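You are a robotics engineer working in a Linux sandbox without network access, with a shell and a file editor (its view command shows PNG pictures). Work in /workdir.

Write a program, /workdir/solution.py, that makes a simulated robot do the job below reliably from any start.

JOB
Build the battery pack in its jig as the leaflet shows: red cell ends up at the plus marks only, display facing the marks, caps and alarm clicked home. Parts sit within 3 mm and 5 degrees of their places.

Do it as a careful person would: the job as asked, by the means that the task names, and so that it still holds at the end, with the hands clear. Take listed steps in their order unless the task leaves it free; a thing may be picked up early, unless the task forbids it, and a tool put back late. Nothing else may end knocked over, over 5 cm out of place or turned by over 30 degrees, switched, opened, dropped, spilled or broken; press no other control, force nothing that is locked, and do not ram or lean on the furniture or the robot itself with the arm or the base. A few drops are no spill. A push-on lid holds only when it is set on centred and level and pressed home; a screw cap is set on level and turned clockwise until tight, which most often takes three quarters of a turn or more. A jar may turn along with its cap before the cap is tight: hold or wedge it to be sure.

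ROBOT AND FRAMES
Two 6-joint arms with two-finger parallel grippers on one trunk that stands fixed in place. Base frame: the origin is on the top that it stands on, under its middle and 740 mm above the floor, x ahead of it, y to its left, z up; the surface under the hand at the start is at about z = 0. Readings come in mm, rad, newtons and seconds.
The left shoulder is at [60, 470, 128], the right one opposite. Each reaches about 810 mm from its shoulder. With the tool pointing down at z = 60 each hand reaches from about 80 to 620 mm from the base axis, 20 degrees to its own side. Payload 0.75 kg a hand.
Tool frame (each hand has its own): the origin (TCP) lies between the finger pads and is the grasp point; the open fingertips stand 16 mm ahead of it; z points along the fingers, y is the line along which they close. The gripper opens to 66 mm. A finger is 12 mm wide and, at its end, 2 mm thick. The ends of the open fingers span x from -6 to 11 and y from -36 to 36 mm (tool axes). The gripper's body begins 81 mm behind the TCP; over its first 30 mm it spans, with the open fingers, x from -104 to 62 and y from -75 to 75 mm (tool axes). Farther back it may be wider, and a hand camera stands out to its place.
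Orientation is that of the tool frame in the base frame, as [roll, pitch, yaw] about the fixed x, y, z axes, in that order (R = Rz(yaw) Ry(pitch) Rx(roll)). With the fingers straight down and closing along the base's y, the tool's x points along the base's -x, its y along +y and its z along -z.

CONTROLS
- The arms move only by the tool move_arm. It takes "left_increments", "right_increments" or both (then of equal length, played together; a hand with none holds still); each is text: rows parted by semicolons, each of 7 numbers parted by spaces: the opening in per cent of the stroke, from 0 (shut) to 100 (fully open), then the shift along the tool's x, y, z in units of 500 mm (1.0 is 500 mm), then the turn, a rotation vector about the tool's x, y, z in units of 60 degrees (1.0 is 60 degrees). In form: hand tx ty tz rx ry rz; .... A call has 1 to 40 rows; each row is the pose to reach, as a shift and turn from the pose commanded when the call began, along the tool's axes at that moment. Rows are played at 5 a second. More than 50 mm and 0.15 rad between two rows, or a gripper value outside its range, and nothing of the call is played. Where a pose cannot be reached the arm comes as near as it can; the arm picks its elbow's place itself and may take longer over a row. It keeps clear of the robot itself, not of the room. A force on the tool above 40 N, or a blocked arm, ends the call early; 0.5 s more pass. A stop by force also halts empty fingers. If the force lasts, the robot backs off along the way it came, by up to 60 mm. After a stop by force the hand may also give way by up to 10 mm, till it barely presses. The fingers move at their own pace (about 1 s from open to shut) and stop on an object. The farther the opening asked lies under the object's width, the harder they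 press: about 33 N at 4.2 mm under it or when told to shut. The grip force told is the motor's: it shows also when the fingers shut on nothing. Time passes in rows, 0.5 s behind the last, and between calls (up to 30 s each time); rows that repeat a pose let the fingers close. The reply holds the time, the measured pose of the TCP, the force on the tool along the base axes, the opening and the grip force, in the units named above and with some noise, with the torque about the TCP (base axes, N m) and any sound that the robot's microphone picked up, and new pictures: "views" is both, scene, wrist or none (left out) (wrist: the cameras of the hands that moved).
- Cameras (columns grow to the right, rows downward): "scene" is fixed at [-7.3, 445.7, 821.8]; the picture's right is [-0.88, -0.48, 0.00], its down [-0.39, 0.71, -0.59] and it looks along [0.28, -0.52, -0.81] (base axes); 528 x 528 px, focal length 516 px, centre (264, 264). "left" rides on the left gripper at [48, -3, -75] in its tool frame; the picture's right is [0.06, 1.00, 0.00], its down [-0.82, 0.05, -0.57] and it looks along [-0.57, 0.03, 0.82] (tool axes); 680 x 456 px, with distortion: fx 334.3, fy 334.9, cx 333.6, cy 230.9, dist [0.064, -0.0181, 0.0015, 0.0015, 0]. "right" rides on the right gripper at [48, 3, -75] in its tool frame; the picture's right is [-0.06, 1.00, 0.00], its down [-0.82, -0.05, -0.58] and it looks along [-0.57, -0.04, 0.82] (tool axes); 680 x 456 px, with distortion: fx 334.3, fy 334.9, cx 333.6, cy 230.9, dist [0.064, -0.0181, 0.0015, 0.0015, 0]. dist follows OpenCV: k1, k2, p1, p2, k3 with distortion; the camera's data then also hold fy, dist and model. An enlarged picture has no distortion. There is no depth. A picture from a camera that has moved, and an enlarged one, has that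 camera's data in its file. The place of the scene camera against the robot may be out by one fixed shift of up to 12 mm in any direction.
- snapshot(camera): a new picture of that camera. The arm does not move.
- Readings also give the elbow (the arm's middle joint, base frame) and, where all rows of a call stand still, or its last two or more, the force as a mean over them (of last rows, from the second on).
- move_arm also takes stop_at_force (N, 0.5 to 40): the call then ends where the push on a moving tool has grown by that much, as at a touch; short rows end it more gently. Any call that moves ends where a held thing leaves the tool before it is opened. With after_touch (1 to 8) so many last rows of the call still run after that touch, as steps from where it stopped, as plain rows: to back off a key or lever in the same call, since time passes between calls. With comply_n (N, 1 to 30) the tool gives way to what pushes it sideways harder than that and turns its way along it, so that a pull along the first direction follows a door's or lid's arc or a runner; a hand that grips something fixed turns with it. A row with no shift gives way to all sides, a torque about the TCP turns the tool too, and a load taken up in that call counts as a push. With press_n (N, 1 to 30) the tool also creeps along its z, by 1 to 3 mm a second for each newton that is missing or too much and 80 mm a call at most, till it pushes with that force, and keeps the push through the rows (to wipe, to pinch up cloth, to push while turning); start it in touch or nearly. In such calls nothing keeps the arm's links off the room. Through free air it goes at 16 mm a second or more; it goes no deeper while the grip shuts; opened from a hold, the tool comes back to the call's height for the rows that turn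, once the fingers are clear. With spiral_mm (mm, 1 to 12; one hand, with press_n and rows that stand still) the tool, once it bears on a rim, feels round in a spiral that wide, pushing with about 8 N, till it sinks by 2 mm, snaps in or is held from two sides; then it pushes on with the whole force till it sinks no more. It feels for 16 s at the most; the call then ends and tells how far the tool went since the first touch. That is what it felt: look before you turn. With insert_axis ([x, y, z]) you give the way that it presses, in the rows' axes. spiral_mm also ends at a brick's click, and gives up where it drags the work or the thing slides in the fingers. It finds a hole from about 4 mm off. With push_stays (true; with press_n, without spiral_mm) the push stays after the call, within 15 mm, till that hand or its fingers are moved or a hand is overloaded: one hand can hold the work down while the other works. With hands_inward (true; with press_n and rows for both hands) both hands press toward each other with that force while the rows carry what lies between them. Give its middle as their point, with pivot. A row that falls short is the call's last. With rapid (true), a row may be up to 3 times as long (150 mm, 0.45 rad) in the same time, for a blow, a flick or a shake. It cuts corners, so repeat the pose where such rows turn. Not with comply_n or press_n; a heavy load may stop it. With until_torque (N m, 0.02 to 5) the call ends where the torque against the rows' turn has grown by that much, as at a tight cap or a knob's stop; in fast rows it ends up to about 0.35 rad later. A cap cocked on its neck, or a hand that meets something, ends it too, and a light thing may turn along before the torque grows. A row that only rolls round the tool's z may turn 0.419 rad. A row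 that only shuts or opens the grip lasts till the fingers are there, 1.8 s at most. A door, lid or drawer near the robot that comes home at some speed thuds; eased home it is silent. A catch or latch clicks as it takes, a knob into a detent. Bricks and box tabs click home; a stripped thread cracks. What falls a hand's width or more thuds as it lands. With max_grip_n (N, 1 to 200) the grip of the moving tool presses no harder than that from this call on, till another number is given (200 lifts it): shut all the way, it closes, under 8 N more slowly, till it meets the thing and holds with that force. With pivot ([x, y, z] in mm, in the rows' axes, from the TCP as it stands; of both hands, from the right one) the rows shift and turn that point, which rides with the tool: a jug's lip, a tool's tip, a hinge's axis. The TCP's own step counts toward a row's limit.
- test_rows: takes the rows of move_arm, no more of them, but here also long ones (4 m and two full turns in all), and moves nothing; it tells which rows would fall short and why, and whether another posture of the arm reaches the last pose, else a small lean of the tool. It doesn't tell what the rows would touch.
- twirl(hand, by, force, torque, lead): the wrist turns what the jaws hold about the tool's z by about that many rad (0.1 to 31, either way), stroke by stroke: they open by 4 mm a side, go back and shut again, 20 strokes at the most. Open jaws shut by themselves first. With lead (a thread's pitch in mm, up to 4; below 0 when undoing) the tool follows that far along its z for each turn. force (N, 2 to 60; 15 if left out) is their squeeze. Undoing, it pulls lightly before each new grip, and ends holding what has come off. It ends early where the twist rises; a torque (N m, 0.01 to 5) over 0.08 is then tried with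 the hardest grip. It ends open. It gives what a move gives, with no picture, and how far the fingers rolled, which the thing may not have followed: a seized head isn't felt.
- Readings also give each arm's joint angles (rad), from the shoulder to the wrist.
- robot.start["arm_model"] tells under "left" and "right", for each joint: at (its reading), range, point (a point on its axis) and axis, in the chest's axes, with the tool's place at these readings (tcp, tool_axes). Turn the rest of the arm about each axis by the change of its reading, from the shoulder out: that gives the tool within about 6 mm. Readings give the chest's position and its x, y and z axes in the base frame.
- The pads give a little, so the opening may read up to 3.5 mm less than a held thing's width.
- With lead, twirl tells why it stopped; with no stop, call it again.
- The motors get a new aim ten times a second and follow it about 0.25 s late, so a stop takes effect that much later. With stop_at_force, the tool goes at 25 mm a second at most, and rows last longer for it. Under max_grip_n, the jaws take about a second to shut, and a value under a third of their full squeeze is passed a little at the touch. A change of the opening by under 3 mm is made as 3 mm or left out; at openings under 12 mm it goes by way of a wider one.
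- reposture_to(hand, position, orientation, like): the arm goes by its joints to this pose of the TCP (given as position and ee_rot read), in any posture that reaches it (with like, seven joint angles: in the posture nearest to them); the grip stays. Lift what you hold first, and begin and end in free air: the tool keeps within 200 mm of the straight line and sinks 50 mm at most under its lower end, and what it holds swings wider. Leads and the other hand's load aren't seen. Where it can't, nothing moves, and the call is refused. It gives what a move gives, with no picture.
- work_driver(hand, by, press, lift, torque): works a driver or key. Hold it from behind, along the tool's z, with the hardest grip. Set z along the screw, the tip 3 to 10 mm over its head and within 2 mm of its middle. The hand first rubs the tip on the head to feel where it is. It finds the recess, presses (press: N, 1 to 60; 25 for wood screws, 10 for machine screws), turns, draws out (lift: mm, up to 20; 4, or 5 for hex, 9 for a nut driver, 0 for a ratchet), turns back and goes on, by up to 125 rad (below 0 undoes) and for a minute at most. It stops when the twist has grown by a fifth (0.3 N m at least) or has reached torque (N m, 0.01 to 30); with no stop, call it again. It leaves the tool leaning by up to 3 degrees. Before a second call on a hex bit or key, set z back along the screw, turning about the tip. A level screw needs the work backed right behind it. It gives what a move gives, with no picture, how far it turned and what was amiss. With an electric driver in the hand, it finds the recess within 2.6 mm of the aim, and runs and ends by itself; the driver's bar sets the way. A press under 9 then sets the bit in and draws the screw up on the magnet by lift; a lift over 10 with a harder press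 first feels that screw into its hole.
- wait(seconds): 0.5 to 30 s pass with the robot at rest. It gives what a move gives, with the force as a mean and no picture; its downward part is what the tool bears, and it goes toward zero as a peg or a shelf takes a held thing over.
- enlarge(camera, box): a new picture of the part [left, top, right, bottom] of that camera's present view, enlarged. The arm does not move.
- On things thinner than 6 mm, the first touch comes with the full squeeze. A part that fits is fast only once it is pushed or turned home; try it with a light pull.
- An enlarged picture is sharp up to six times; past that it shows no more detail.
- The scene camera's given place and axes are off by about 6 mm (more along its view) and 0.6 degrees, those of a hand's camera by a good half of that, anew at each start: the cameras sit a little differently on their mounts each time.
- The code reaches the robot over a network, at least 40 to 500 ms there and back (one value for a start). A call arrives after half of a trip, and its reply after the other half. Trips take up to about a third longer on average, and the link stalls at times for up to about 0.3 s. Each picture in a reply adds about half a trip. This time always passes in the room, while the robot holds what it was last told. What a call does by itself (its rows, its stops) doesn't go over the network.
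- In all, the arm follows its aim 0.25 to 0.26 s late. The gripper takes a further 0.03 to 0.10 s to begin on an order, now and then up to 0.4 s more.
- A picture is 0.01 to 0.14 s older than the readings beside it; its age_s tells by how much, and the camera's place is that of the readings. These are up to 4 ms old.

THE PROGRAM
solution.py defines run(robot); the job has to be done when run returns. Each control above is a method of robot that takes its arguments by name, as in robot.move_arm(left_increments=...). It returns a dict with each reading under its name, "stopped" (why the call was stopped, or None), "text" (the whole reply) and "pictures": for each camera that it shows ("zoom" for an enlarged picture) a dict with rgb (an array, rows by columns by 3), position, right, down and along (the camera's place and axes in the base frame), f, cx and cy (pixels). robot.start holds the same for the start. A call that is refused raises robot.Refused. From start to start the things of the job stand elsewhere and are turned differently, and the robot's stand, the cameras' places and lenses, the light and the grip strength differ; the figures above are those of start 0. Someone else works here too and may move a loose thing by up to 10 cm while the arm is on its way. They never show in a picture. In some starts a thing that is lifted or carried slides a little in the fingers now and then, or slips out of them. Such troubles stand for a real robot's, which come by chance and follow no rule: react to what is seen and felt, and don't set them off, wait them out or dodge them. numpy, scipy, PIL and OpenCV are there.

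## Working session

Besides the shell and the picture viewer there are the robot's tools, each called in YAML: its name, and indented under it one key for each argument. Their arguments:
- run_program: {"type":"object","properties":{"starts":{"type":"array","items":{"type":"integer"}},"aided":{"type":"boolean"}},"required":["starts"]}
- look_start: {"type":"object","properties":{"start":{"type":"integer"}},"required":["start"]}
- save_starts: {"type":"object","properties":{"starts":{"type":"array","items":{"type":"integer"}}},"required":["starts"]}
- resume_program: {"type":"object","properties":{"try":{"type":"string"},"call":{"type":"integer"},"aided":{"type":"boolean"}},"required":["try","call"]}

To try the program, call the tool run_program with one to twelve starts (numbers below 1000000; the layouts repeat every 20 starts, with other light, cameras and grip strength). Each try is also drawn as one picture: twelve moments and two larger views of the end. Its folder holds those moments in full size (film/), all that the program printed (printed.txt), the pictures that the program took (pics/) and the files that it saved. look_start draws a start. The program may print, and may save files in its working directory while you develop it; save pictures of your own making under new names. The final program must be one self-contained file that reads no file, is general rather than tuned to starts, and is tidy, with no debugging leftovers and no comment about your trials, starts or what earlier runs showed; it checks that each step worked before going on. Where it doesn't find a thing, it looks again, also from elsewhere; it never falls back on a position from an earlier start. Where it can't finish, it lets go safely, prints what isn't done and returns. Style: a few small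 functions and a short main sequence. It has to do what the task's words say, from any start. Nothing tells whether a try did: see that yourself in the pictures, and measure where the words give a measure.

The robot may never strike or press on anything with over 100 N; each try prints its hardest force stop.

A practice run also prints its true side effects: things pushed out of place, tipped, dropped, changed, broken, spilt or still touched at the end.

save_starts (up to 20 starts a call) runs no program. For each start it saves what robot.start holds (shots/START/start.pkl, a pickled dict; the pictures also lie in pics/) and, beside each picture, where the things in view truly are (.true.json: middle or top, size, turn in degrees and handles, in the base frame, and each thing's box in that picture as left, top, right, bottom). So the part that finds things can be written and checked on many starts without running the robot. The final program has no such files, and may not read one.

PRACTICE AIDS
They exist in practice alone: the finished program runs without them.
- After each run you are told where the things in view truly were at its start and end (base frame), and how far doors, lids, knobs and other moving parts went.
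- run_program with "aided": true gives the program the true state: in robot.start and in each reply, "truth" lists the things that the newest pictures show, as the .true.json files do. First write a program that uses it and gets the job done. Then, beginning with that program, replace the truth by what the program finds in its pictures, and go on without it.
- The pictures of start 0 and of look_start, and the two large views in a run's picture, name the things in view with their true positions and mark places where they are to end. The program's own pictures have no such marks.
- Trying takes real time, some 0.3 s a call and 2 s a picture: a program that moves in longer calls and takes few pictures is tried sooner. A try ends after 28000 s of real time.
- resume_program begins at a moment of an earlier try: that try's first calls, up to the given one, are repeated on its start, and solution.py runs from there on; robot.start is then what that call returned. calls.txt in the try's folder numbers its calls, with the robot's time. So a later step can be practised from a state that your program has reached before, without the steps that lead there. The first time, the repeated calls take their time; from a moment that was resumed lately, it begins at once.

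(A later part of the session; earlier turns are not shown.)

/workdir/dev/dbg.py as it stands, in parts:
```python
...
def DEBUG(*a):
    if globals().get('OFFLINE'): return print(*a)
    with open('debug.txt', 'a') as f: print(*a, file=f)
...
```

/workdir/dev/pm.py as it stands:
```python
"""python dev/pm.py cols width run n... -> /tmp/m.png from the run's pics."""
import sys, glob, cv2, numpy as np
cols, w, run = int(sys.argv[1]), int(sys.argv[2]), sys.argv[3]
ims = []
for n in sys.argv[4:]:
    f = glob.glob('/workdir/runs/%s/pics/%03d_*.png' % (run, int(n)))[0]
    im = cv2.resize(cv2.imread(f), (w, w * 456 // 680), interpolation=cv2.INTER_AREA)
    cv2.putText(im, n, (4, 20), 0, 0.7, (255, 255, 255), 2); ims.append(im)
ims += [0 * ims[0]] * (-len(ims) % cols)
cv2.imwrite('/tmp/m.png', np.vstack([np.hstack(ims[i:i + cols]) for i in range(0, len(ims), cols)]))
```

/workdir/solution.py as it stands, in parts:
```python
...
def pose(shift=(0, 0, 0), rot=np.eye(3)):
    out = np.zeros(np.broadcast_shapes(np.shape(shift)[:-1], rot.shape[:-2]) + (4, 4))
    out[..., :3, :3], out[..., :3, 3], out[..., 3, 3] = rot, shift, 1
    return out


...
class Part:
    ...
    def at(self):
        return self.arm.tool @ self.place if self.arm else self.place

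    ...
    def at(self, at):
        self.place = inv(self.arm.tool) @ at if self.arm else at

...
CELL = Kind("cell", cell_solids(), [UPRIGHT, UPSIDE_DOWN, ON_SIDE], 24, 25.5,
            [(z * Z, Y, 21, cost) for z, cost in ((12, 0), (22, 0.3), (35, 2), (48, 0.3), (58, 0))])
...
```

run_program:
  starts: [444,304,464,484,421,450,451,452,453,454]
  aided: true

```text
start 444: the program ran to its end; ended at 1854 s after 1329 calls; force stops 0; side effects: none; picture: runs/031_start444/film.png
truly, at the start (base frame, mm): battery cell middle [302.0, 286.0, 10.0], turned 0.0 degrees; battery cell middle [265.0, 117.0, 44.0], turned -65.0 degrees; battery cell middle [427.0, 152.0, 44.0], turned -140.0 degrees; battery cell middle [265.0, 162.0, 44.0], turned -15.0 degrees; battery cell middle [405.0, 67.0, 44.0], turned -178.0 degrees; battery cell middle [325.0, 207.0, 44.0], turned 35.0 degrees; cell spacer middle [136.0, -144.0, 8.0], turned -122.0 degrees; contact board middle [392.0, -61.0, 25.0], turned -63.0 degrees; lock cap middle [244.0, -82.0, 16.0], turned -3.0 degrees; lock cap middle [252.0, -151.0, 16.0], turned 99.0 degrees; socket cap middle [137.0, -298.0, 7.0], turned 70.0 degrees; voltage alarm middle [285.0, -215.0, 25.0], turned -90.0 degrees; cell case middle [282.0, -25.0, 52.0], turned -90.0 degrees; green project board middle [327.0, -25.0, 12.0], turned -90.0 degrees; blue club t-shirt middle [342.0, 428.0, 39.0], its own corners (two of the hem, then the upper outer ends) [[347.0, 509.0, 6.0], [365.0, 433.0, 5.0], [244.0, 412.0, 5.0], [415.0, 488.0, 7.0]], the middle of its top edge [289.0, 336.0, 6.0], 17% lying open; shirt tub middle [332.0, 437.0, 43.0], turned 180.0 degrees
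truly, at the end (base frame, mm): battery cell middle [282.0, 36.0, 48.0], turned -59.0 degrees; battery cell middle [282.0, -39.0, 48.0], turned -45.0 degrees; battery cell middle [282.0, -14.0, 48.0], turned 80.0 degrees; battery cell middle [282.0, 12.0, 48.0], turned -63.0 degrees; battery cell middle [282.0, -63.0, 48.0], turned 116.0 degrees; battery cell middle [282.0, -89.0, 48.0], turned -52.0 degrees; cell spacer middle [282.0, -26.0, 75.0], turned -90.0 degrees; contact board middle [282.0, -26.0, 92.0], turned -90.0 degrees; lock cap middle [282.0, -109.0, 94.0], turned 103.0 degrees; lock cap middle [282.0, 58.0, 94.0], turned 168.0 degrees; socket cap middle [282.0, 14.0, 102.0], turned 89.0 degrees; voltage alarm middle [281.0, -58.0, 102.0], turned -90.0 degrees; blue club t-shirt middle [342.0, 428.0, 39.0], its own corners (two of the hem, then the upper outer ends) [[347.0, 509.0, 6.0], [365.0, 433.0, 5.0], [244.0, 412.0, 5.0], [415.0, 488.0, 7.0]], the middle of its top edge [289.0, 336.0, 6.0], 17% lying open; shirt tub middle [332.0, 437.0, 43.0], turned 180.0 degrees; landing pad middle [307.0, -463.0, 24.0], its own corners [[316.0, -469.0, 1.0], [233.0, -375.0, 10.0], [296.0, -412.0, 90.0], [411.0, -577.0, 1.0]], 19% lying open; cell case middle [282.0, -26.0, 52.0], turned -90.0 degrees
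The pack is built.

start 304: the program ran to its end; ended at 2103 s after 1365 calls; force stops 0; side effects: none; picture: runs/031_start304/film.png
truly, at the start (base frame, mm): battery cell middle [302.0, 286.0, 10.0], turned 0.0 degrees; battery cell middle [265.0, 117.0, 44.0], turned -65.0 degrees; battery cell middle [427.0, 152.0, 44.0], turned -140.0 degrees; battery cell middle [265.0, 162.0, 44.0], turned -15.0 degrees; battery cell middle [405.0, 67.0, 44.0], turned -178.0 degrees; battery cell middle [325.0, 207.0, 44.0], turned 35.0 degrees; cell spacer middle [136.0, -144.0, 8.0], turned -122.0 degrees; contact board middle [392.0, -61.0, 25.0], turned -63.0 degrees; lock cap middle [244.0, -82.0, 16.0], turned -3.0 degrees; lock cap middle [252.0, -151.0, 16.0], turned 99.0 degrees; socket cap middle [137.0, -298.0, 7.0], turned 70.0 degrees; voltage alarm middle [285.0, -215.0, 25.0], turned -90.0 degrees; cell case middle [282.0, -25.0, 52.0], turned -90.0 degrees; green project board middle [327.0, -25.0, 12.0], turned -90.0 degrees; blue club t-shirt middle [342.0, 428.0, 39.0], its own corners (two of the hem, then the upper outer ends) [[347.0, 509.0, 6.0], [364.0, 433.0, 5.0], [243.0, 412.0, 5.0], [415.0, 489.0, 7.0]], the middle of its top edge [289.0, 336.0, 6.0], 17% lying open; shirt tub middle [332.0, 438.0, 43.0], turned 180.0 degrees
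truly, at the end (base frame, mm): battery cell middle [283.0, 38.0, 48.0], turned -75.0 degrees; battery cell middle [283.0, 13.0, 48.0], turned -54.0 degrees; battery cell middle [283.0, -62.0, 48.0], turned -105.0 degrees; battery cell middle [283.0, -87.0, 48.0], turned 14.0 degrees; battery cell middle [283.0, -12.0, 48.0], turned 143.0 degrees; battery cell middle [283.0, -37.0, 48.0], turned 34.0 degrees; cell spacer middle [283.0, -24.0, 75.0], turned -90.0 degrees; contact board middle [283.0, -24.0, 92.0], turned -90.0 degrees; lock cap middle [283.0, -108.0, 94.0], turned 104.0 degrees; lock cap middle [283.0, 59.0, 94.0], turned 97.0 degrees; socket cap middle [283.0, 16.0, 102.0], turned 90.0 degrees; voltage alarm middle [283.0, -56.0, 102.0], turned -90.0 degrees; blue club t-shirt middle [342.0, 428.0, 39.0], its own corners (two of the hem, then the upper outer ends) [[347.0, 509.0, 6.0], [364.0, 433.0, 5.0], [243.0, 412.0, 5.0], [415.0, 489.0, 7.0]], the middle of its top edge [289.0, 336.0, 6.0], 17% lying open; shirt tub middle [332.0, 438.0, 43.0], turned 180.0 degrees; landing pad middle [308.0, -463.0, 24.0], its own corners [[316.0, -469.0, 1.0], [233.0, -375.0, 10.0], [296.0, -412.0, 90.0], [411.0, -577.0, 1.0]], 19% lying open; cell case middle [283.0, -24.0, 52.0], turned -90.0 degrees
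Trying again: the socket cap is not where it was.
The pack is built.

start 464: the program ran to its end; ended at 1779 s after 1321 calls; force stops 0; side effects: none; picture: runs/031_start464/film.png
truly, at the start (base frame, mm): battery cell middle [302.0, 286.0, 10.0], turned 0.0 degrees; battery cell middle [265.0, 117.0, 44.0], turned -65.0 degrees; battery cell middle [427.0, 152.0, 44.0], turned -140.0 degrees; battery cell middle [265.0, 162.0, 44.0], turned -15.0 degrees; battery cell middle [405.0, 67.0, 44.0], turned -178.0 degrees; battery cell middle [325.0, 207.0, 44.0], turned 35.0 degrees; cell spacer middle [136.0, -144.0, 8.0], turned -122.0 degrees; contact board middle [392.0, -61.0, 25.0], turned -63.0 degrees; socket cap middle [137.0, -298.0, 7.0], turned 70.0 degrees; voltage alarm middle [285.0, -215.0, 25.0], turned -90.0 degrees; cell case middle [282.0, -25.0, 52.0], turned -90.0 degrees; green project board middle [327.0, -25.0, 12.0], turned -90.0 degrees; battery pack leaflet middle [592.0, -34.0, 133.0], turned -95.0 degrees; blue club t-shirt middle [342.0, 428.0, 39.0], its own corners (two of the hem, then the upper outer ends) [[347.0, 509.0, 6.0], [364.0, 433.0, 5.0], [243.0, 412.0, 5.0], [415.0, 489.0, 7.0]], the middle of its top edge [289.0, 336.0, 6.0], 17% lying open; shirt tub middle [332.0, 438.0, 43.0], turned 180.0 degrees; landing pad middle [308.0, -463.0, 24.0], its own corners [[316.0, -469.0, 1.0], [233.0, -375.0, 10.0], [296.0, -412.0, 90.0], [411.0, -577.0, 1.0]], 19% lying open
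truly, at the end (base frame, mm): battery cell middle [283.0, 38.0, 48.0], turned -166.0 degrees; battery cell middle [283.0, -62.0, 48.0], turned -154.0 degrees; battery cell middle [283.0, -37.0, 48.0], turned 31.0 degrees; battery cell middle [283.0, -87.0, 48.0], turned 102.0 degrees; cell spacer middle [283.0, -25.0, 75.0], turned -90.0 degrees; contact board middle [283.0, -24.0, 92.0], turned -90.0 degrees; lock cap middle [283.0, -108.0, 94.0], turned 99.0 degrees; lock cap middle [283.0, 59.0, 94.0], turned 103.0 degrees; socket cap middle [283.0, 16.0, 102.0], turned 90.0 degrees; voltage alarm middle [283.0, -56.0, 102.0], turned -90.0 degrees; blue club t-shirt middle [342.0, 428.0, 39.0], its own corners (two of the hem, then the upper outer ends) [[347.0, 509.0, 6.0], [364.0, 433.0, 5.0], [243.0, 412.0, 5.0], [415.0, 489.0, 7.0]], the middle of its top edge [289.0, 336.0, 6.0], 17% lying open; landing pad middle [308.0, -463.0, 24.0], its own corners [[316.0, -469.0, 1.0], [233.0, -375.0, 10.0], [296.0, -412.0, 90.0], [411.0, -577.0, 1.0]], 19% lying open; shirt tub middle [332.0, 438.0, 43.0], turned 180.0 degrees; cell case middle [283.0, -25.0, 52.0], turned -90.0 degrees
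The pack is built.

start 484: the program ran to its end; ended at 2195 s after 1366 calls; force stops 0; side effects: none; picture: runs/031_start484/film.png
truly, at the start (base frame, mm): battery cell middle [302.0, 286.0, 10.0], turned 0.0 degrees; battery cell middle [265.0, 117.0, 44.0], turned -65.0 degrees; battery cell middle [427.0, 152.0, 44.0], turned -140.0 degrees; battery cell middle [265.0, 162.0, 44.0], turned -15.0 degrees; battery cell middle [405.0, 67.0, 44.0], turned -178.0 degrees; battery cell middle [325.0, 207.0, 44.0], turned 35.0 degrees; cell spacer middle [136.0, -144.0, 8.0], turned -122.0 degrees; contact board middle [392.0, -61.0, 25.0], turned -63.0 degrees; lock cap middle [244.0, -82.0, 16.0], turned -3.0 degrees; lock cap middle [252.0, -151.0, 16.0], turned 99.0 degrees; socket cap middle [137.0, -298.0, 7.0], turned 70.0 degrees; voltage alarm middle [285.0, -215.0, 25.0], turned -90.0 degrees; cell case middle [282.0, -25.0, 52.0], turned -90.0 degrees; green project board middle [327.0, -25.0, 12.0], turned -90.0 degrees; battery pack leaflet middle [592.0, -34.0, 133.0], turned -95.0 degrees; blue club t-shirt middle [342.0, 428.0, 39.0], its own corners (two of the hem, then the upper outer ends) [[347.0, 509.0, 6.0], [365.0, 433.0, 5.0], [244.0, 412.0, 5.0], [415.0, 488.0, 7.0]], the middle of its top edge [289.0, 336.0, 6.0], 17% lying open
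truly, at the end (base frame, mm): battery cell middle [283.0, 38.0, 48.0], turned 69.0 degrees; battery cell middle [283.0, 13.0, 48.0], turned -15.0 degrees; battery cell middle [282.0, -62.0, 48.0], turned 129.0 degrees; battery cell middle [283.0, -37.0, 48.0], turned -10.0 degrees; battery cell middle [283.0, -12.0, 48.0], turned 139.0 degrees; battery cell middle [283.0, -86.0, 48.0], turned 97.0 degrees; cell spacer middle [283.0, -24.0, 75.0], turned -90.0 degrees; contact board middle [282.0, -24.0, 92.0], turned -90.0 degrees; lock cap middle [282.0, -108.0, 94.0], turned 108.0 degrees; lock cap middle [283.0, 59.0, 94.0], turned 95.0 degrees; socket cap middle [282.0, 16.0, 102.0], turned 89.0 degrees; voltage alarm middle [282.0, -56.0, 102.0], turned -91.0 degrees; blue club t-shirt middle [342.0, 428.0, 39.0], its own corners (two of the hem, then the upper outer ends) [[347.0, 509.0, 6.0], [365.0, 433.0, 5.0], [244.0, 412.0, 5.0], [415.0, 488.0, 7.0]], the middle of its top edge [289.0, 336.0, 6.0], 17% lying open; shirt tub middle [332.0, 437.0, 43.0], turned 180.0 degrees; landing pad middle [307.0, -463.0, 24.0], its own corners [[316.0, -469.0, 1.0], [233.0, -375.0, 10.0], [296.0, -412.0, 90.0], [411.0, -577.0, 1.0]], 19% lying open; cell case middle [282.0, -24.0, 52.0], turned -90.0 degrees
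The pack is built.

start 421: the program ran to its end; ended at 2282 s after 1504 calls; force stops 0; side effects: none; picture: runs/031_start421/film.png
truly, at the start (base frame, mm): battery cell middle [298.0, 274.0, 35.0], turned 23.0 degrees; battery cell middle [265.0, 117.0, 44.0], turned -65.0 degrees; battery cell middle [427.0, 174.0, 44.0], turned -16.0 degrees; battery cell middle [265.0, 162.0, 44.0], turned -15.0 degrees; battery cell middle [389.0, 146.0, 44.0], turned -94.0 degrees; battery cell middle [325.0, 207.0, 44.0], turned 35.0 degrees; cell spacer middle [307.0, -304.0, 15.0], turned 176.0 degrees; contact board middle [423.0, -137.0, 27.0], turned -90.0 degrees; lock cap middle [91.0, -157.0, 7.0], turned -120.0 degrees; lock cap middle [88.0, -92.0, 7.0], turned 106.0 degrees; socket cap middle [128.0, -249.0, 7.0], turned -11.0 degrees; voltage alarm middle [265.0, -183.0, 16.0], turned 59.0 degrees; cell case middle [282.0, -25.0, 52.0], turned -90.0 degrees; green project board middle [327.0, -25.0, 12.0], turned -90.0 degrees; battery pack leaflet middle [589.0, -48.0, 133.0], turned -94.0 degrees; blue club t-shirt middle [342.0, 426.0, 39.0], its own corners (two of the hem, then the upper outer ends) [[347.0, 507.0, 6.0], [365.0, 431.0, 5.0], [244.0, 410.0, 5.0], [415.0, 487.0, 7.0]], the middle of its top edge [289.0, 334.0, 6.0], 17% lying open
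truly, at the end (base frame, mm): cell spacer middle [282.0, -25.0, 75.0], turned 90.0 degrees; contact board middle [282.0, -26.0, 92.0], turned -90.0 degrees; lock cap middle [282.0, 58.0, 94.0], turned 21.0 degrees; lock cap middle [282.0, -109.0, 94.0], turned 61.0 degrees; socket cap middle [282.0, 14.0, 102.0], turned 89.0 degrees; voltage alarm middle [282.0, -58.0, 102.0], turned -90.0 degrees; blue club t-shirt middle [342.0, 426.0, 39.0], its own corners (two of the hem, then the upper outer ends) [[347.0, 507.0, 6.0], [365.0, 431.0, 5.0], [244.0, 410.0, 5.0], [415.0, 487.0, 7.0]], the middle of its top edge [289.0, 334.0, 6.0], 17% lying open; landing pad middle [307.0, -463.0, 24.0], its own corners [[316.0, -469.0, 1.0], [233.0, -375.0, 10.0], [296.0, -412.0, 90.0], [411.0, -577.0, 1.0]], 19% lying open; shirt tub middle [332.0, 435.0, 43.0], turned 180.0 degrees; cell case middle [282.0, -26.0, 52.0], turned -90.0 degrees
Trying again: the lock cap is not where it was.
The pack is built.

start 450: the program ran to its end; ended at 2378 s after 1375 calls; force stops 0; side effects: none; picture: runs/031_start450/film.png
truly, at the start (base frame, mm): battery cell middle [206.0, 217.0, 44.0], turned 25.0 degrees; battery cell middle [265.0, 117.0, 44.0], turned -65.0 degrees; battery cell middle [325.0, 162.0, 44.0], turned -40.0 degrees; battery cell middle [265.0, 162.0, 44.0], turned -15.0 degrees; battery cell middle [325.0, 117.0, 44.0], turned 10.0 degrees; battery cell middle [325.0, 207.0, 44.0], turned 35.0 degrees; cell spacer middle [398.0, 130.0, 17.0], turned 97.0 degrees; contact board middle [347.0, -71.0, 26.0], turned -103.0 degrees; lock cap middle [171.0, -58.0, 7.0], turned 138.0 degrees; lock cap middle [210.0, -140.0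, 16.0], turned -85.0 degrees; socket cap middle [145.0, -177.0, 7.0], turned 38.0 degrees; voltage alarm middle [246.0, -123.0, 16.0], turned -73.0 degrees; cell case middle [282.0, -25.0, 52.0], turned -90.0 degrees; blue club t-shirt middle [342.0, 426.0, 39.0], its own corners (two of the hem, then the upper outer ends) [[346.0, 507.0, 6.0], [365.0, 431.0, 5.0], [243.0, 410.0, 5.0], [415.0, 487.0, 7.0]], the middle of its top edge [289.0, 334.0, 6.0], 17% lying open; green project board middle [327.0, -25.0, 12.0], turned -90.0 degrees; shirt tub middle [332.0, 435.0, 43.0], turned -180.0 degrees
truly, at the end (base frame, mm): battery cell middle [282.0, 38.0, 48.0], turned -16.0 degrees; battery cell middle [282.0, -37.0, 48.0], turned -50.0 degrees; battery cell middle [283.0, -62.0, 48.0], turned 12.0 degrees; battery cell middle [282.0, 12.0, 48.0], turned -116.0 degrees; battery cell middle [282.0, -12.0, 48.0], turned 60.0 degrees; battery cell middle [283.0, -87.0, 48.0], turned 82.0 degrees; cell spacer middle [282.0, -25.0, 75.0], turned -90.0 degrees; contact board middle [282.0, -24.0, 92.0], turned -90.0 degrees; lock cap middle [282.0, -108.0, 94.0], turned 3.0 degrees; lock cap middle [282.0, 59.0, 94.0], turned -70.0 degrees; socket cap middle [282.0, 16.0, 102.0], turned 90.0 degrees; voltage alarm middle [282.0, -56.0, 102.0], turned -90.0 degrees; blue club t-shirt middle [342.0, 426.0, 39.0], its own corners (two of the hem, then the upper outer ends) [[346.0, 507.0, 6.0], [365.0, 431.0, 5.0], [243.0, 410.0, 5.0], [415.0, 487.0, 7.0]], the middle of its top edge [289.0, 334.0, 6.0], 17% lying open; shirt tub middle [332.0, 435.0, 43.0], turned -180.0 degrees; landing pad middle [308.0, -463.0, 24.0], its own corners [[316.0, -469.0, 1.0], [233.0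, -375.0, 10.0], [296.0, -412.0, 90.0], [411.0, -577.0, 1.0]], 19% lying open; cell case middle [282.0, -25.0, 52.0], turned -90.0 degrees
Trying again: the lock cap is not where it was.
The pack is built.

start 451: the program ran to its end; ended at 1678 s after 1133 calls; force stops 0; side effects: none; picture: runs/031_start451/film.png
truly, at the start (base frame, mm): battery cell middle [209.0, 206.0, 44.0], turned 18.0 degrees; battery cell middle [265.0, 117.0, 44.0], turned -65.0 degrees; battery cell middle [386.0, 182.0, 44.0], turned 101.0 degrees; battery cell middle [265.0, 162.0, 44.0], turned -15.0 degrees; battery cell middle [393.0, 89.0, 44.0], turned 117.0 degrees; battery cell middle [325.0, 207.0, 44.0], turned 35.0 degrees; cell spacer middle [158.0, -106.0, 13.0], turned -62.0 degrees; contact board middle [423.0, -137.0, 27.0], turned -90.0 degrees; lock cap middle [290.0, -175.0, 16.0], turned 13.0 degrees; lock cap middle [255.0, -210.0, 16.0], turned -30.0 degrees; voltage alarm middle [313.0, -233.0, 16.0], turned 79.0 degrees; cell case middle [282.0, -25.0, 52.0], turned -90.0 degrees; green project board middle [327.0, -25.0, 12.0], turned -90.0 degrees; battery pack leaflet middle [594.0, -13.0, 133.0], turned -86.0 degrees; blue club t-shirt middle [342.0, 426.0, 39.0], its own corners (two of the hem, then the upper outer ends) [[346.0, 507.0, 6.0], [365.0, 431.0, 5.0], [243.0, 410.0, 5.0], [415.0, 487.0, 7.0]], the middle of its top edge [289.0, 334.0, 6.0], 17% lying open; shirt tub middle [332.0, 435.0, 43.0], turned -180.0 degrees
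truly, at the end (base frame, mm): battery cell middle [283.0, -13.0, 48.0], turned -1.0 degrees; battery cell middle [283.0, -37.0, 48.0], turned -53.0 degrees; battery cell middle [283.0, -63.0, 48.0], turned 162.0 degrees; battery cell middle [283.0, 12.0, 48.0], turned 79.0 degrees; battery cell middle [283.0, 37.0, 48.0], turned -145.0 degrees; battery cell middle [283.0, -88.0, 48.0], turned 124.0 degrees; cell spacer middle [283.0, -25.0, 75.0], turned 90.0 degrees; contact board middle [283.0, -24.0, 92.0], turned -90.0 degrees; lock cap middle [283.0, -108.0, 94.0], turned -10.0 degrees; lock cap middle [283.0, 59.0, 94.0], turned -71.0 degrees; socket cap middle [283.0, 16.0, 102.0], turned 91.0 degrees; voltage alarm middle [283.0, -56.0, 102.0], turned -89.0 degrees; blue club t-shirt middle [342.0, 426.0, 39.0], its own corners (two of the hem, then the upper outer ends) [[346.0, 507.0, 6.0], [365.0, 431.0, 5.0], [243.0, 410.0, 5.0], [415.0, 487.0, 7.0]], the middle of its top edge [289.0, 334.0, 6.0], 17% lying open; landing pad middle [308.0, -463.0, 24.0], its own corners [[316.0, -469.0, 1.0], [233.0, -375.0, 10.0], [296.0, -412.0, 90.0], [411.0, -577.0, 1.0]], 19% lying open; shirt tub middle [332.0, 435.0, 43.0], turned -180.0 degrees; cell case middle [283.0, -25.0, 52.0], turned -90.0 degrees
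The pack is built.

start 452: the program ran to its end; ended at 1796 s after 1266 calls; force stops 0; side effects: none; picture: runs/031_start452/film.png
truly, at the start (base frame, mm): battery cell middle [153.0, 154.0, 35.0], turned 153.0 degrees; battery cell middle [265.0, 67.0, 44.0], turned -65.0 degrees; battery cell middle [393.0, 99.0, 44.0], turned -73.0 degrees; battery cell middle [265.0, 112.0, 44.0], turned -15.0 degrees; battery cell middle [394.0, 60.0, 44.0], turned 97.0 degrees; battery cell middle [325.0, 157.0, 44.0], turned 35.0 degrees; cell spacer middle [363.0, -187.0, 26.0], turned -90.0 degrees; contact board middle [302.0, -367.0, 14.0], turned 171.0 degrees; lock cap middle [209.0, -152.0, 16.0], turned -19.0 degrees; lock cap middle [163.0, -216.0, 7.0], turned -14.0 degrees; socket cap middle [113.0, -210.0, 7.0], turned -73.0 degrees; voltage alarm middle [315.0, -199.0, 16.0], turned 3.0 degrees; cell case middle [282.0, -75.0, 52.0], turned -90.0 degrees; green project board middle [327.0, -75.0, 12.0], turned -90.0 degrees; battery pack leaflet middle [595.0, -103.0, 133.0], turned -95.0 degrees; landing pad middle [308.0, -513.0, 24.0], its own corners [[316.0, -519.0, 1.0], [233.0, -425.0, 10.0], [296.0, -462.0, 90.0], [411.0, -627.0, 1.0]], 19% lying open
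truly, at the end (base frame, mm): battery cell middle [282.0, -112.0, 48.0], turned -11.0 degrees; battery cell middle [283.0, -137.0, 48.0], turned 99.0 degrees; battery cell middle [283.0, -36.0, 48.0], turned -11.0 degrees; battery cell middle [283.0, -12.0, 48.0], turned 78.0 degrees; cell spacer middle [283.0, -74.0, 75.0], turned -90.0 degrees; contact board middle [282.0, -74.0, 92.0], turned -90.0 degrees; lock cap middle [283.0, -158.0, 94.0], turned 74.0 degrees; lock cap middle [282.0, 9.0, 94.0], turned 61.0 degrees; socket cap middle [282.0, -34.0, 102.0], turned 90.0 degrees; voltage alarm middle [282.0, -106.0, 102.0], turned -90.0 degrees; blue club t-shirt middle [342.0, 376.0, 39.0], its own corners (two of the hem, then the upper outer ends) [[346.0, 457.0, 6.0], [365.0, 381.0, 5.0], [244.0, 360.0, 5.0], [415.0, 437.0, 7.0]], the middle of its top edge [289.0, 284.0, 6.0], 17% lying open; shirt tub middle [332.0, 385.0, 43.0], turned -180.0 degrees; landing pad middle [308.0, -513.0, 24.0], its own corners [[316.0, -519.0, 1.0], [233.0, -425.0, 10.0], [296.0, -462.0, 90.0], [411.0, -627.0, 1.0]], 19% lying open; cell case middle [282.0, -74.0, 52.0], turned -90.0 degrees; green project board middle [327.0, -75.0, 12.0], turned -90.0 degrees; battery pack leaflet middle [595.0, -103.0, 133.0], turned -95.0 degrees
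Trying again: the right arm was stopped (stopped in row 2 (right hand): the held thing left the tool; the commanded pose is now the measured one).
The pack is built.

start 453: the program ran to its end; ended at 1953 s after 1269 calls; force stops 0; side effects: none; picture: runs/031_start453/film.png
truly, at the start (base frame, mm): battery cell middle [143.0, 281.0, 35.0], turned -43.0 degrees; battery cell middle [265.0, 117.0, 44.0], turned -65.0 degrees; battery cell middle [325.0, 162.0, 44.0], turned -40.0 degrees; battery cell middle [265.0, 162.0, 44.0], turned -15.0 degrees; battery cell middle [325.0, 117.0, 44.0], turned 10.0 degrees; battery cell middle [325.0, 207.0, 44.0], turned 35.0 degrees; cell spacer middle [374.0, -195.0, 26.0], turned -92.0 degrees; contact board middle [423.0, -137.0, 27.0], turned -90.0 degrees; lock cap middle [105.0, -25.0, 7.0], turned -85.0 degrees; lock cap middle [187.0, -189.0, 8.0], turned 83.0 degrees; socket cap middle [205.0, -274.0, 16.0], turned -173.0 degrees; voltage alarm middle [256.0, -210.0, 16.0], turned 90.0 degrees; cell case middle [282.0, -25.0, 52.0], turned -90.0 degrees; green project board middle [327.0, -25.0, 12.0], turned -90.0 degrees; battery pack leaflet middle [594.0, -21.0, 133.0], turned -89.0 degrees; blue club t-shirt middle [342.0, 426.0, 39.0], its own corners (two of the hem, then the upper outer ends) [[346.0, 507.0, 6.0], [365.0, 431.0, 5.0], [243.0, 410.0, 5.0], [415.0, 487.0, 7.0]], the middle of its top edge [289.0, 334.0, 6.0], 17% lying open
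truly, at the end (base frame, mm): cell spacer middle [282.0, -25.0, 75.0], turned 90.0 degrees; contact board middle [282.0, -25.0, 92.0], turned -90.0 degrees; lock cap middle [282.0, 58.0, 94.0], turned -14.0 degrees; lock cap middle [282.0, -109.0, 94.0], turned -45.0 degrees; socket cap middle [282.0, 15.0, 102.0], turned 89.0 degrees; voltage alarm middle [282.0, -57.0, 102.0], turned -90.0 degrees; blue club t-shirt middle [342.0, 426.0, 39.0], its own corners (two of the hem, then the upper outer ends) [[346.0, 507.0, 6.0], [365.0, 431.0, 5.0], [243.0, 410.0, 5.0], [415.0, 487.0, 7.0]], the middle of its top edge [289.0, 334.0, 6.0], 17% lying open; shirt tub middle [332.0, 435.0, 43.0], turned -180.0 degrees; landing pad middle [308.0, -463.0, 24.0], its own corners [[316.0, -469.0, 1.0], [233.0, -375.0, 10.0], [296.0, -412.0, 90.0], [411.0, -577.0, 1.0]], 19% lying open; cell case middle [282.0, -25.0, 52.0], turned -90.0 degrees; green project board middle [327.0, -25.0, 12.0], turned -90.0 degrees
The pack is built.

start 454: the program ran to its end; ended at 1619 s after 1178 calls; force stops 0; side effects: none; picture: runs/031_start454/film.png
truly, at the start (base frame, mm): battery cell middle [162.0, 154.0, 35.0], turned 178.0 degrees; battery cell middle [265.0, 117.0, 44.0], turned -65.0 degrees; battery cell middle [325.0, 162.0, 44.0], turned -40.0 degrees; battery cell middle [265.0, 162.0, 44.0], turned -15.0 degrees; battery cell middle [350.0, 108.0, 44.0], turned 55.0 degrees; battery cell middle [325.0, 207.0, 44.0], turned 35.0 degrees; cell spacer middle [186.0, -30.0, 15.0], turned 107.0 degrees; contact board middle [423.0, -137.0, 27.0], turned -90.0 degrees; lock cap middle [100.0, -67.0, 7.0], turned 23.0 degrees; lock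 cap middle [13.0, -104.0, 7.0], turned -117.0 degrees; socket cap middle [192.0, -257.0, 12.0], turned -180.0 degrees; voltage alarm middle [285.0, -215.0, 25.0], turned -90.0 degrees; cell case middle [282.0, -25.0, 52.0], turned -90.0 degrees; green project board middle [327.0, -25.0, 12.0], turned -90.0 degrees; battery pack leaflet middle [587.0, -3.0, 133.0], turned -90.0 degrees; blue club t-shirt middle [342.0, 426.0, 39.0], its own corners (two of the hem, then the upper outer ends) [[346.0, 507.0, 6.0], [365.0, 431.0, 5.0], [243.0, 410.0, 5.0], [415.0, 487.0, 7.0]], the middle of its top edge [289.0, 334.0, 6.0], 17% lying open
truly, at the end (base frame, mm): battery cell middle [282.0, -88.0, 48.0], turned 171.0 degrees; battery cell middle [282.0, 37.0, 48.0], turned 32.0 degrees; battery cell middle [282.0, -62.0, 48.0], turned 144.0 degrees; battery cell middle [282.0, 12.0, 48.0], turned -11.0 degrees; cell spacer middle [282.0, -25.0, 75.0], turned 90.0 degrees; contact board middle [282.0, -26.0, 92.0], turned -90.0 degrees; lock cap middle [282.0, 58.0, 94.0], turned -6.0 degrees; lock cap middle [282.0, -109.0, 94.0], turned -162.0 degrees; socket cap middle [282.0, 14.0, 102.0], turned 90.0 degrees; voltage alarm middle [281.0, -58.0, 102.0], turned -90.0 degrees; blue club t-shirt middle [342.0, 426.0, 39.0], its own corners (two of the hem, then the upper outer ends) [[346.0, 507.0, 6.0], [365.0, 431.0, 5.0], [243.0, 410.0, 5.0], [415.0, 487.0, 7.0]], the middle of its top edge [289.0, 334.0, 6.0], 17% lying open; landing pad middle [308.0, -463.0, 24.0], its own corners [[316.0, -469.0, 1.0], [233.0, -375.0, 10.0], [296.0, -412.0, 90.0], [411.0, -577.0, 1.0]], 19% lying open; shirt tub middle [332.0, 435.0, 43.0], turned -180.0 degrees; cell case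 middle [282.0, -25.0, 52.0], turned -90.0 degrees
The pack is built.
```

```bash
cd /workdir && cat > dev/audit.py <<'EOF'
import re,glob,sys,numpy as np
for f in sorted(glob.glob('runs/%s*/debug.txt'%sys.argv[1])):
    L=[l for l in open(f) if not l.startswith('    step')]; kind=state=None; print(f[5:17], L[-1].strip())
    for i,l in enumerate(L):
        if l.startswith('MOVE'): kind,state=re.match(r'MOVE ([a-z ]+)',l).group(1).strip(),'pick'
        if 'gripped' in l: state='hand'
        if l.startswith('  left'):
            state='after'
            if float(l.split()[1])>2: print('    ',kind,l.strip())
        m=re.match(r'  refit share ([\d.]+) \[(.*?)\]',l)
        if m:
            s=float(m.group(1)); d=np.array(m.group(2).split(),float)
            if s<0.52 or np.linalg.norm(d[:3])>8 or np.linalg.norm(d[3:])>12: print('    ',kind,state,s,d,L[i+1].strip(),L[i+2].strip()[:50])
        m=re.match(r'  seated .* off ([\d.]+)',l)
        if m and float(m.group(1))>3: print('    ',kind,l.strip())
        m=re.match(r'  sight (\w+) share ([\d.]+) \[(.*?)\]',l)
        if m and kind and float(m.group(2))>0.33 and np.linalg.norm(np.array(m.group(3).split(),float)[:3])>7: print('    ',kind,l.strip()[:80])
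        if l.startswith('TROUBLE') or 'pressed' in l: print('    ',l.strip()[:100])
EOF
python dev/audit.py 031
```

```text
031_start304 END real 1723 cpu 273
     pressed, left -1.4 True
     socket cap pick 0.0 [-0.   -0.01  0.03  0.01 -0.02 -0.33] [show 44] TROUBLE the socket cap is not where it was
     TROUBLE the socket cap is not where it was
031_start421 END real 1742 cpu 267
     lock cap pick 0.01 [-0.18  0.04 -0.18  0.24  0.12  0.  ] [show 43] TROUBLE the lock cap is not where it was
     TROUBLE the lock cap is not where it was
031_start444 END real 1550 cpu 242
     pressed, left -0.0 True
     socket cap left 2.7 True
031_start450 END real 1834 cpu 308
     lock cap pick 0.0 [ 0.28  0.23  0.07  0.03 -0.06 -0.  ] [show 29] TROUBLE the lock cap is not where it was
     TROUBLE the lock cap is not where it was
     pressed, left -0.1 True
031_start451 END real 1396 cpu 197
     spacer pick 0.49 [ 1.56 -0.71 -0.68 -0.16 -2.56  0.26] [show 19] gripped 26.8 of 28.0 [ 0.17 -0.18 -0.27  0.41  0.1
031_start452 END real 1587 cpu 266
     TROUBLE the right arm was stopped (stopped in row 2 (right hand): the held thing left the tool; the 
     contact board left 9.5 False
031_start453 END real 1588 cpu 230
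     pressed, left -0.7 True
031_start454 END real 1317 cpu 207
     alarm hand 0.48 [-0.56 -1.06 -0.22 -0.4  -0.05  0.18] [show 37] left -0.0 False
     pressed, left -1.1 True
031_start464 END real 1542 cpu 236
     contact board left 4.9 False
     pressed, left -0.7 True
031_start484 END real 1729 cpu 248
     pressed, left -0.9 True
```

```bash
cd /workdir && python dev/pm.py 4 440 030_start444 4 12 37 40 71 103 168 200 259 290 343 373 423 454 509 555 601 645 697 726 786 848 890 893; grep -h "MOVE contact\|^contact board" runs/026_start304/debug.txt runs/031_start304/debug.txt runs/031_start444/debug.txt runs/031_start464/debug.txt runs/031_start484/debug.txt | cut -c1-120
```

```text
contact board [382.2  -57.66  23.85] total 0.92 quality 0.64
MOVE contact board [382.2  -57.66  23.85] right cost 10.5 True t 1178.7 tilts 5 0 width 28.0 cpu 135
MOVE contact board [408.74 -52.58  19.31] right cost 11.3 True t 1199.1 tilts 9 10 width 13.8 cpu 136
MOVE contact board [409.28 -51.52  18.67] right cost 12.5 True t 1225.4 tilts 12 10 width 13.8 cpu 137
contact board [373.6    9.28  19.19] total 0.89 quality 0.51
contact board [372.25   9.37  18.65] total 0.58 quality 0.68
MOVE contact board [372.25   9.37  18.65] left cost 8.3 True t 1456.3 tilts 3 0 width 13.8 cpu 168
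contact board [380.91 -56.28  24.47] total 0.92 quality 0.62
MOVE contact board [380.91 -56.28  24.47] right cost 5.2 True t 1236.1 tilts 6 10 width 28.0 cpu 145
contact board [384.88 -71.6   23.96] total 0.87 quality 0.59
MOVE contact board [384.88 -71.6   23.96] right cost 5.3 True t 1157.9 tilts 7 10 width 28.0 cpu 141
contact board [402.71 -49.41  25.68] total 0.92 quality 0.57
MOVE contact board [402.71 -49.41  25.68] right cost 5.8 True t 1118.6 tilts 6 10 width 28.0 cpu 144
contact board [391.73 -73.23  25.  ] total 0.82 quality 0.56
MOVE contact board [391.73 -73.23  25.  ] right cost 4.9 True t 1310.3 tilts 5 10 width 28.0 cpu 142
```

View /tmp/m.png

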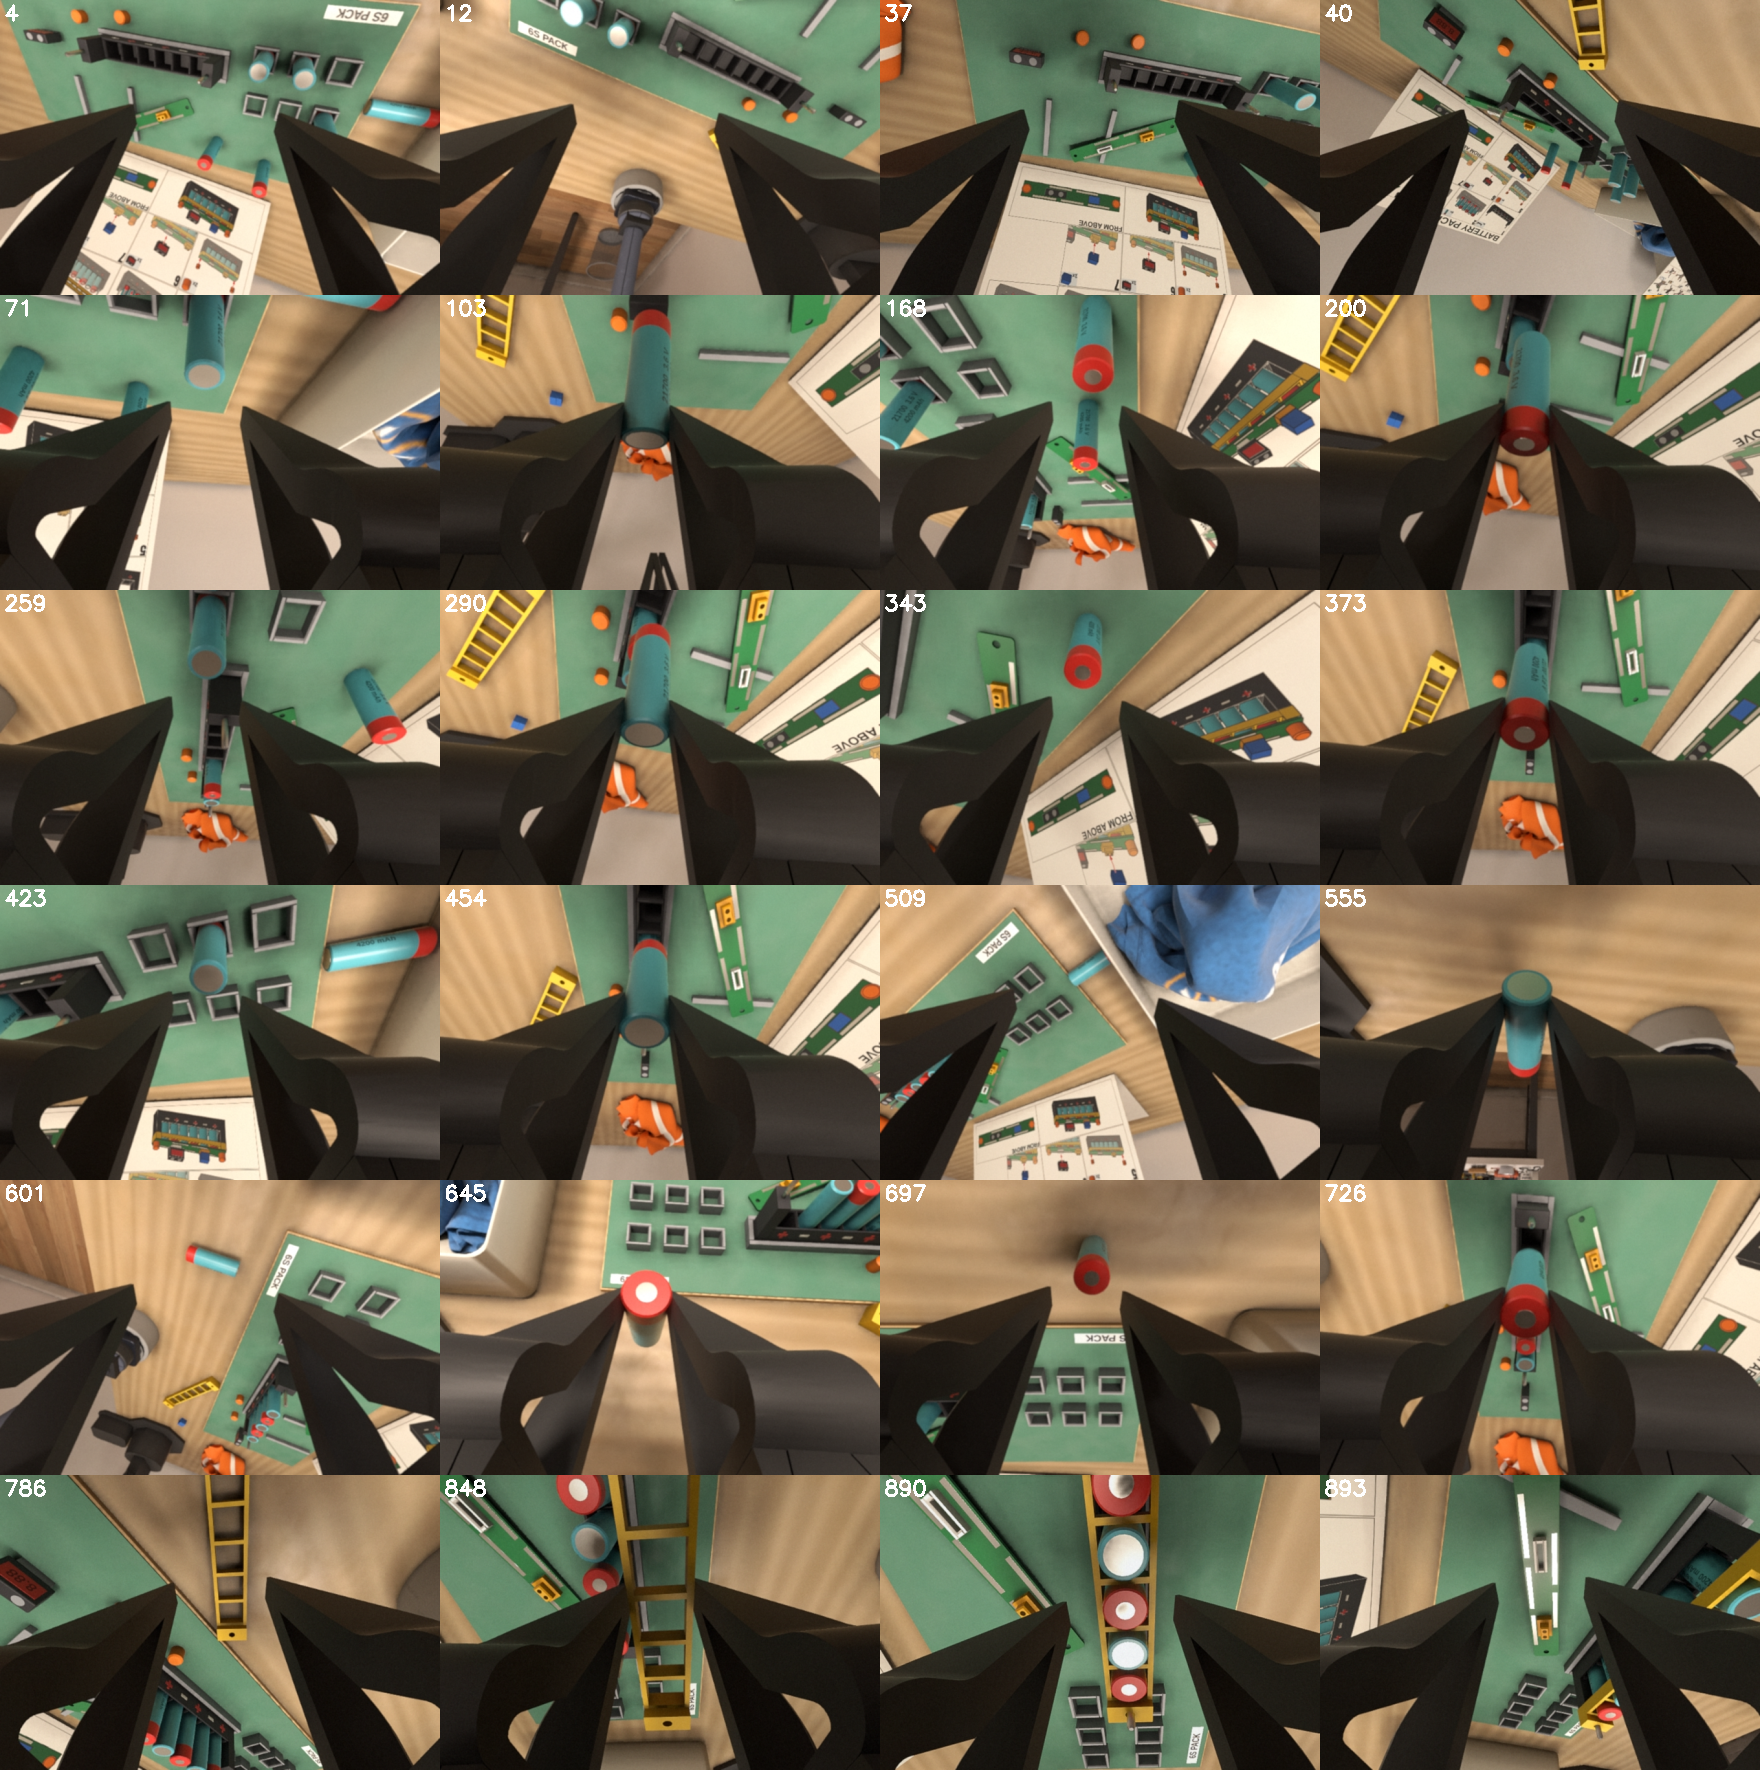

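```bash
cd /workdir && cat dev/build.py; cat > dev/inject2.py <<'EOF'


# practice only: once for each long part, shift the belief along its length just before the pick
real_pick, SHIFTED = pick, []
def pick(bench, move, slack):
    part, rng = move.part, np.random.default_rng(int(abs(bench.board[0, 3]) * 1000) + len(SHIFTED))
    if part not in SHIFTED and not part.kind.clicks and (part.kind is not CELL or abs(part.at[2, 2]) < 0.7):
        SHIFTED.append(part)
        o = rng.choice([-1, 1]) * (rng.uniform(18, 35) if part.kind is CELL else rng.choice([25, 50, 75]) + rng.uniform(-8, 8))
        move.start = move.start @ pose(o * (Z if part.kind is CELL else Y))
        DEBUG('FAULT', part.kind.name, 'shifted %.0f' % o)
    return real_pick(bench, move, slack)
EOF
python dev/build.py dev/dbg.py dev/inject2.py; tail -14 solution.py | cut -c1-120
```

```text
"""python dev/build.py [extra.py ...] -> solution.py (src + extras). Files named z_* are left out when extras are given."""
import sys, glob
extra = sys.argv[1:]
files = sorted(glob.glob('/workdir/src/*.py'))
open('/workdir/solution.py', 'w').write(''.join(open(f).read() for f in files + extra))
        finally:
            pickle.dump(CALLS, open('calls.pkl', 'wb')); DEBUG('END real %.0f cpu %.0f' % (time.time() - t0, time.proces


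# practice only: once for each long part, shift the belief along its length just before the pick
real_pick, SHIFTED = pick, []
def pick(bench, move, slack):
    part, rng = move.part, np.random.default_rng(int(abs(bench.board[0, 3]) * 1000) + len(SHIFTED))
    if part not in SHIFTED and not part.kind.clicks and (part.kind is not CELL or abs(part.at[2, 2]) < 0.7):
        SHIFTED.append(part)
        o = rng.choice([-1, 1]) * (rng.uniform(18, 35) if part.kind is CELL else rng.choice([25, 50, 75]) + rng.uniform(
        move.start = move.start @ pose(o * (Z if part.kind is CELL else Y))
        DEBUG('FAULT', part.kind.name, 'shifted %.0f' % o)
    return real_pick(bench, move, slack)
```

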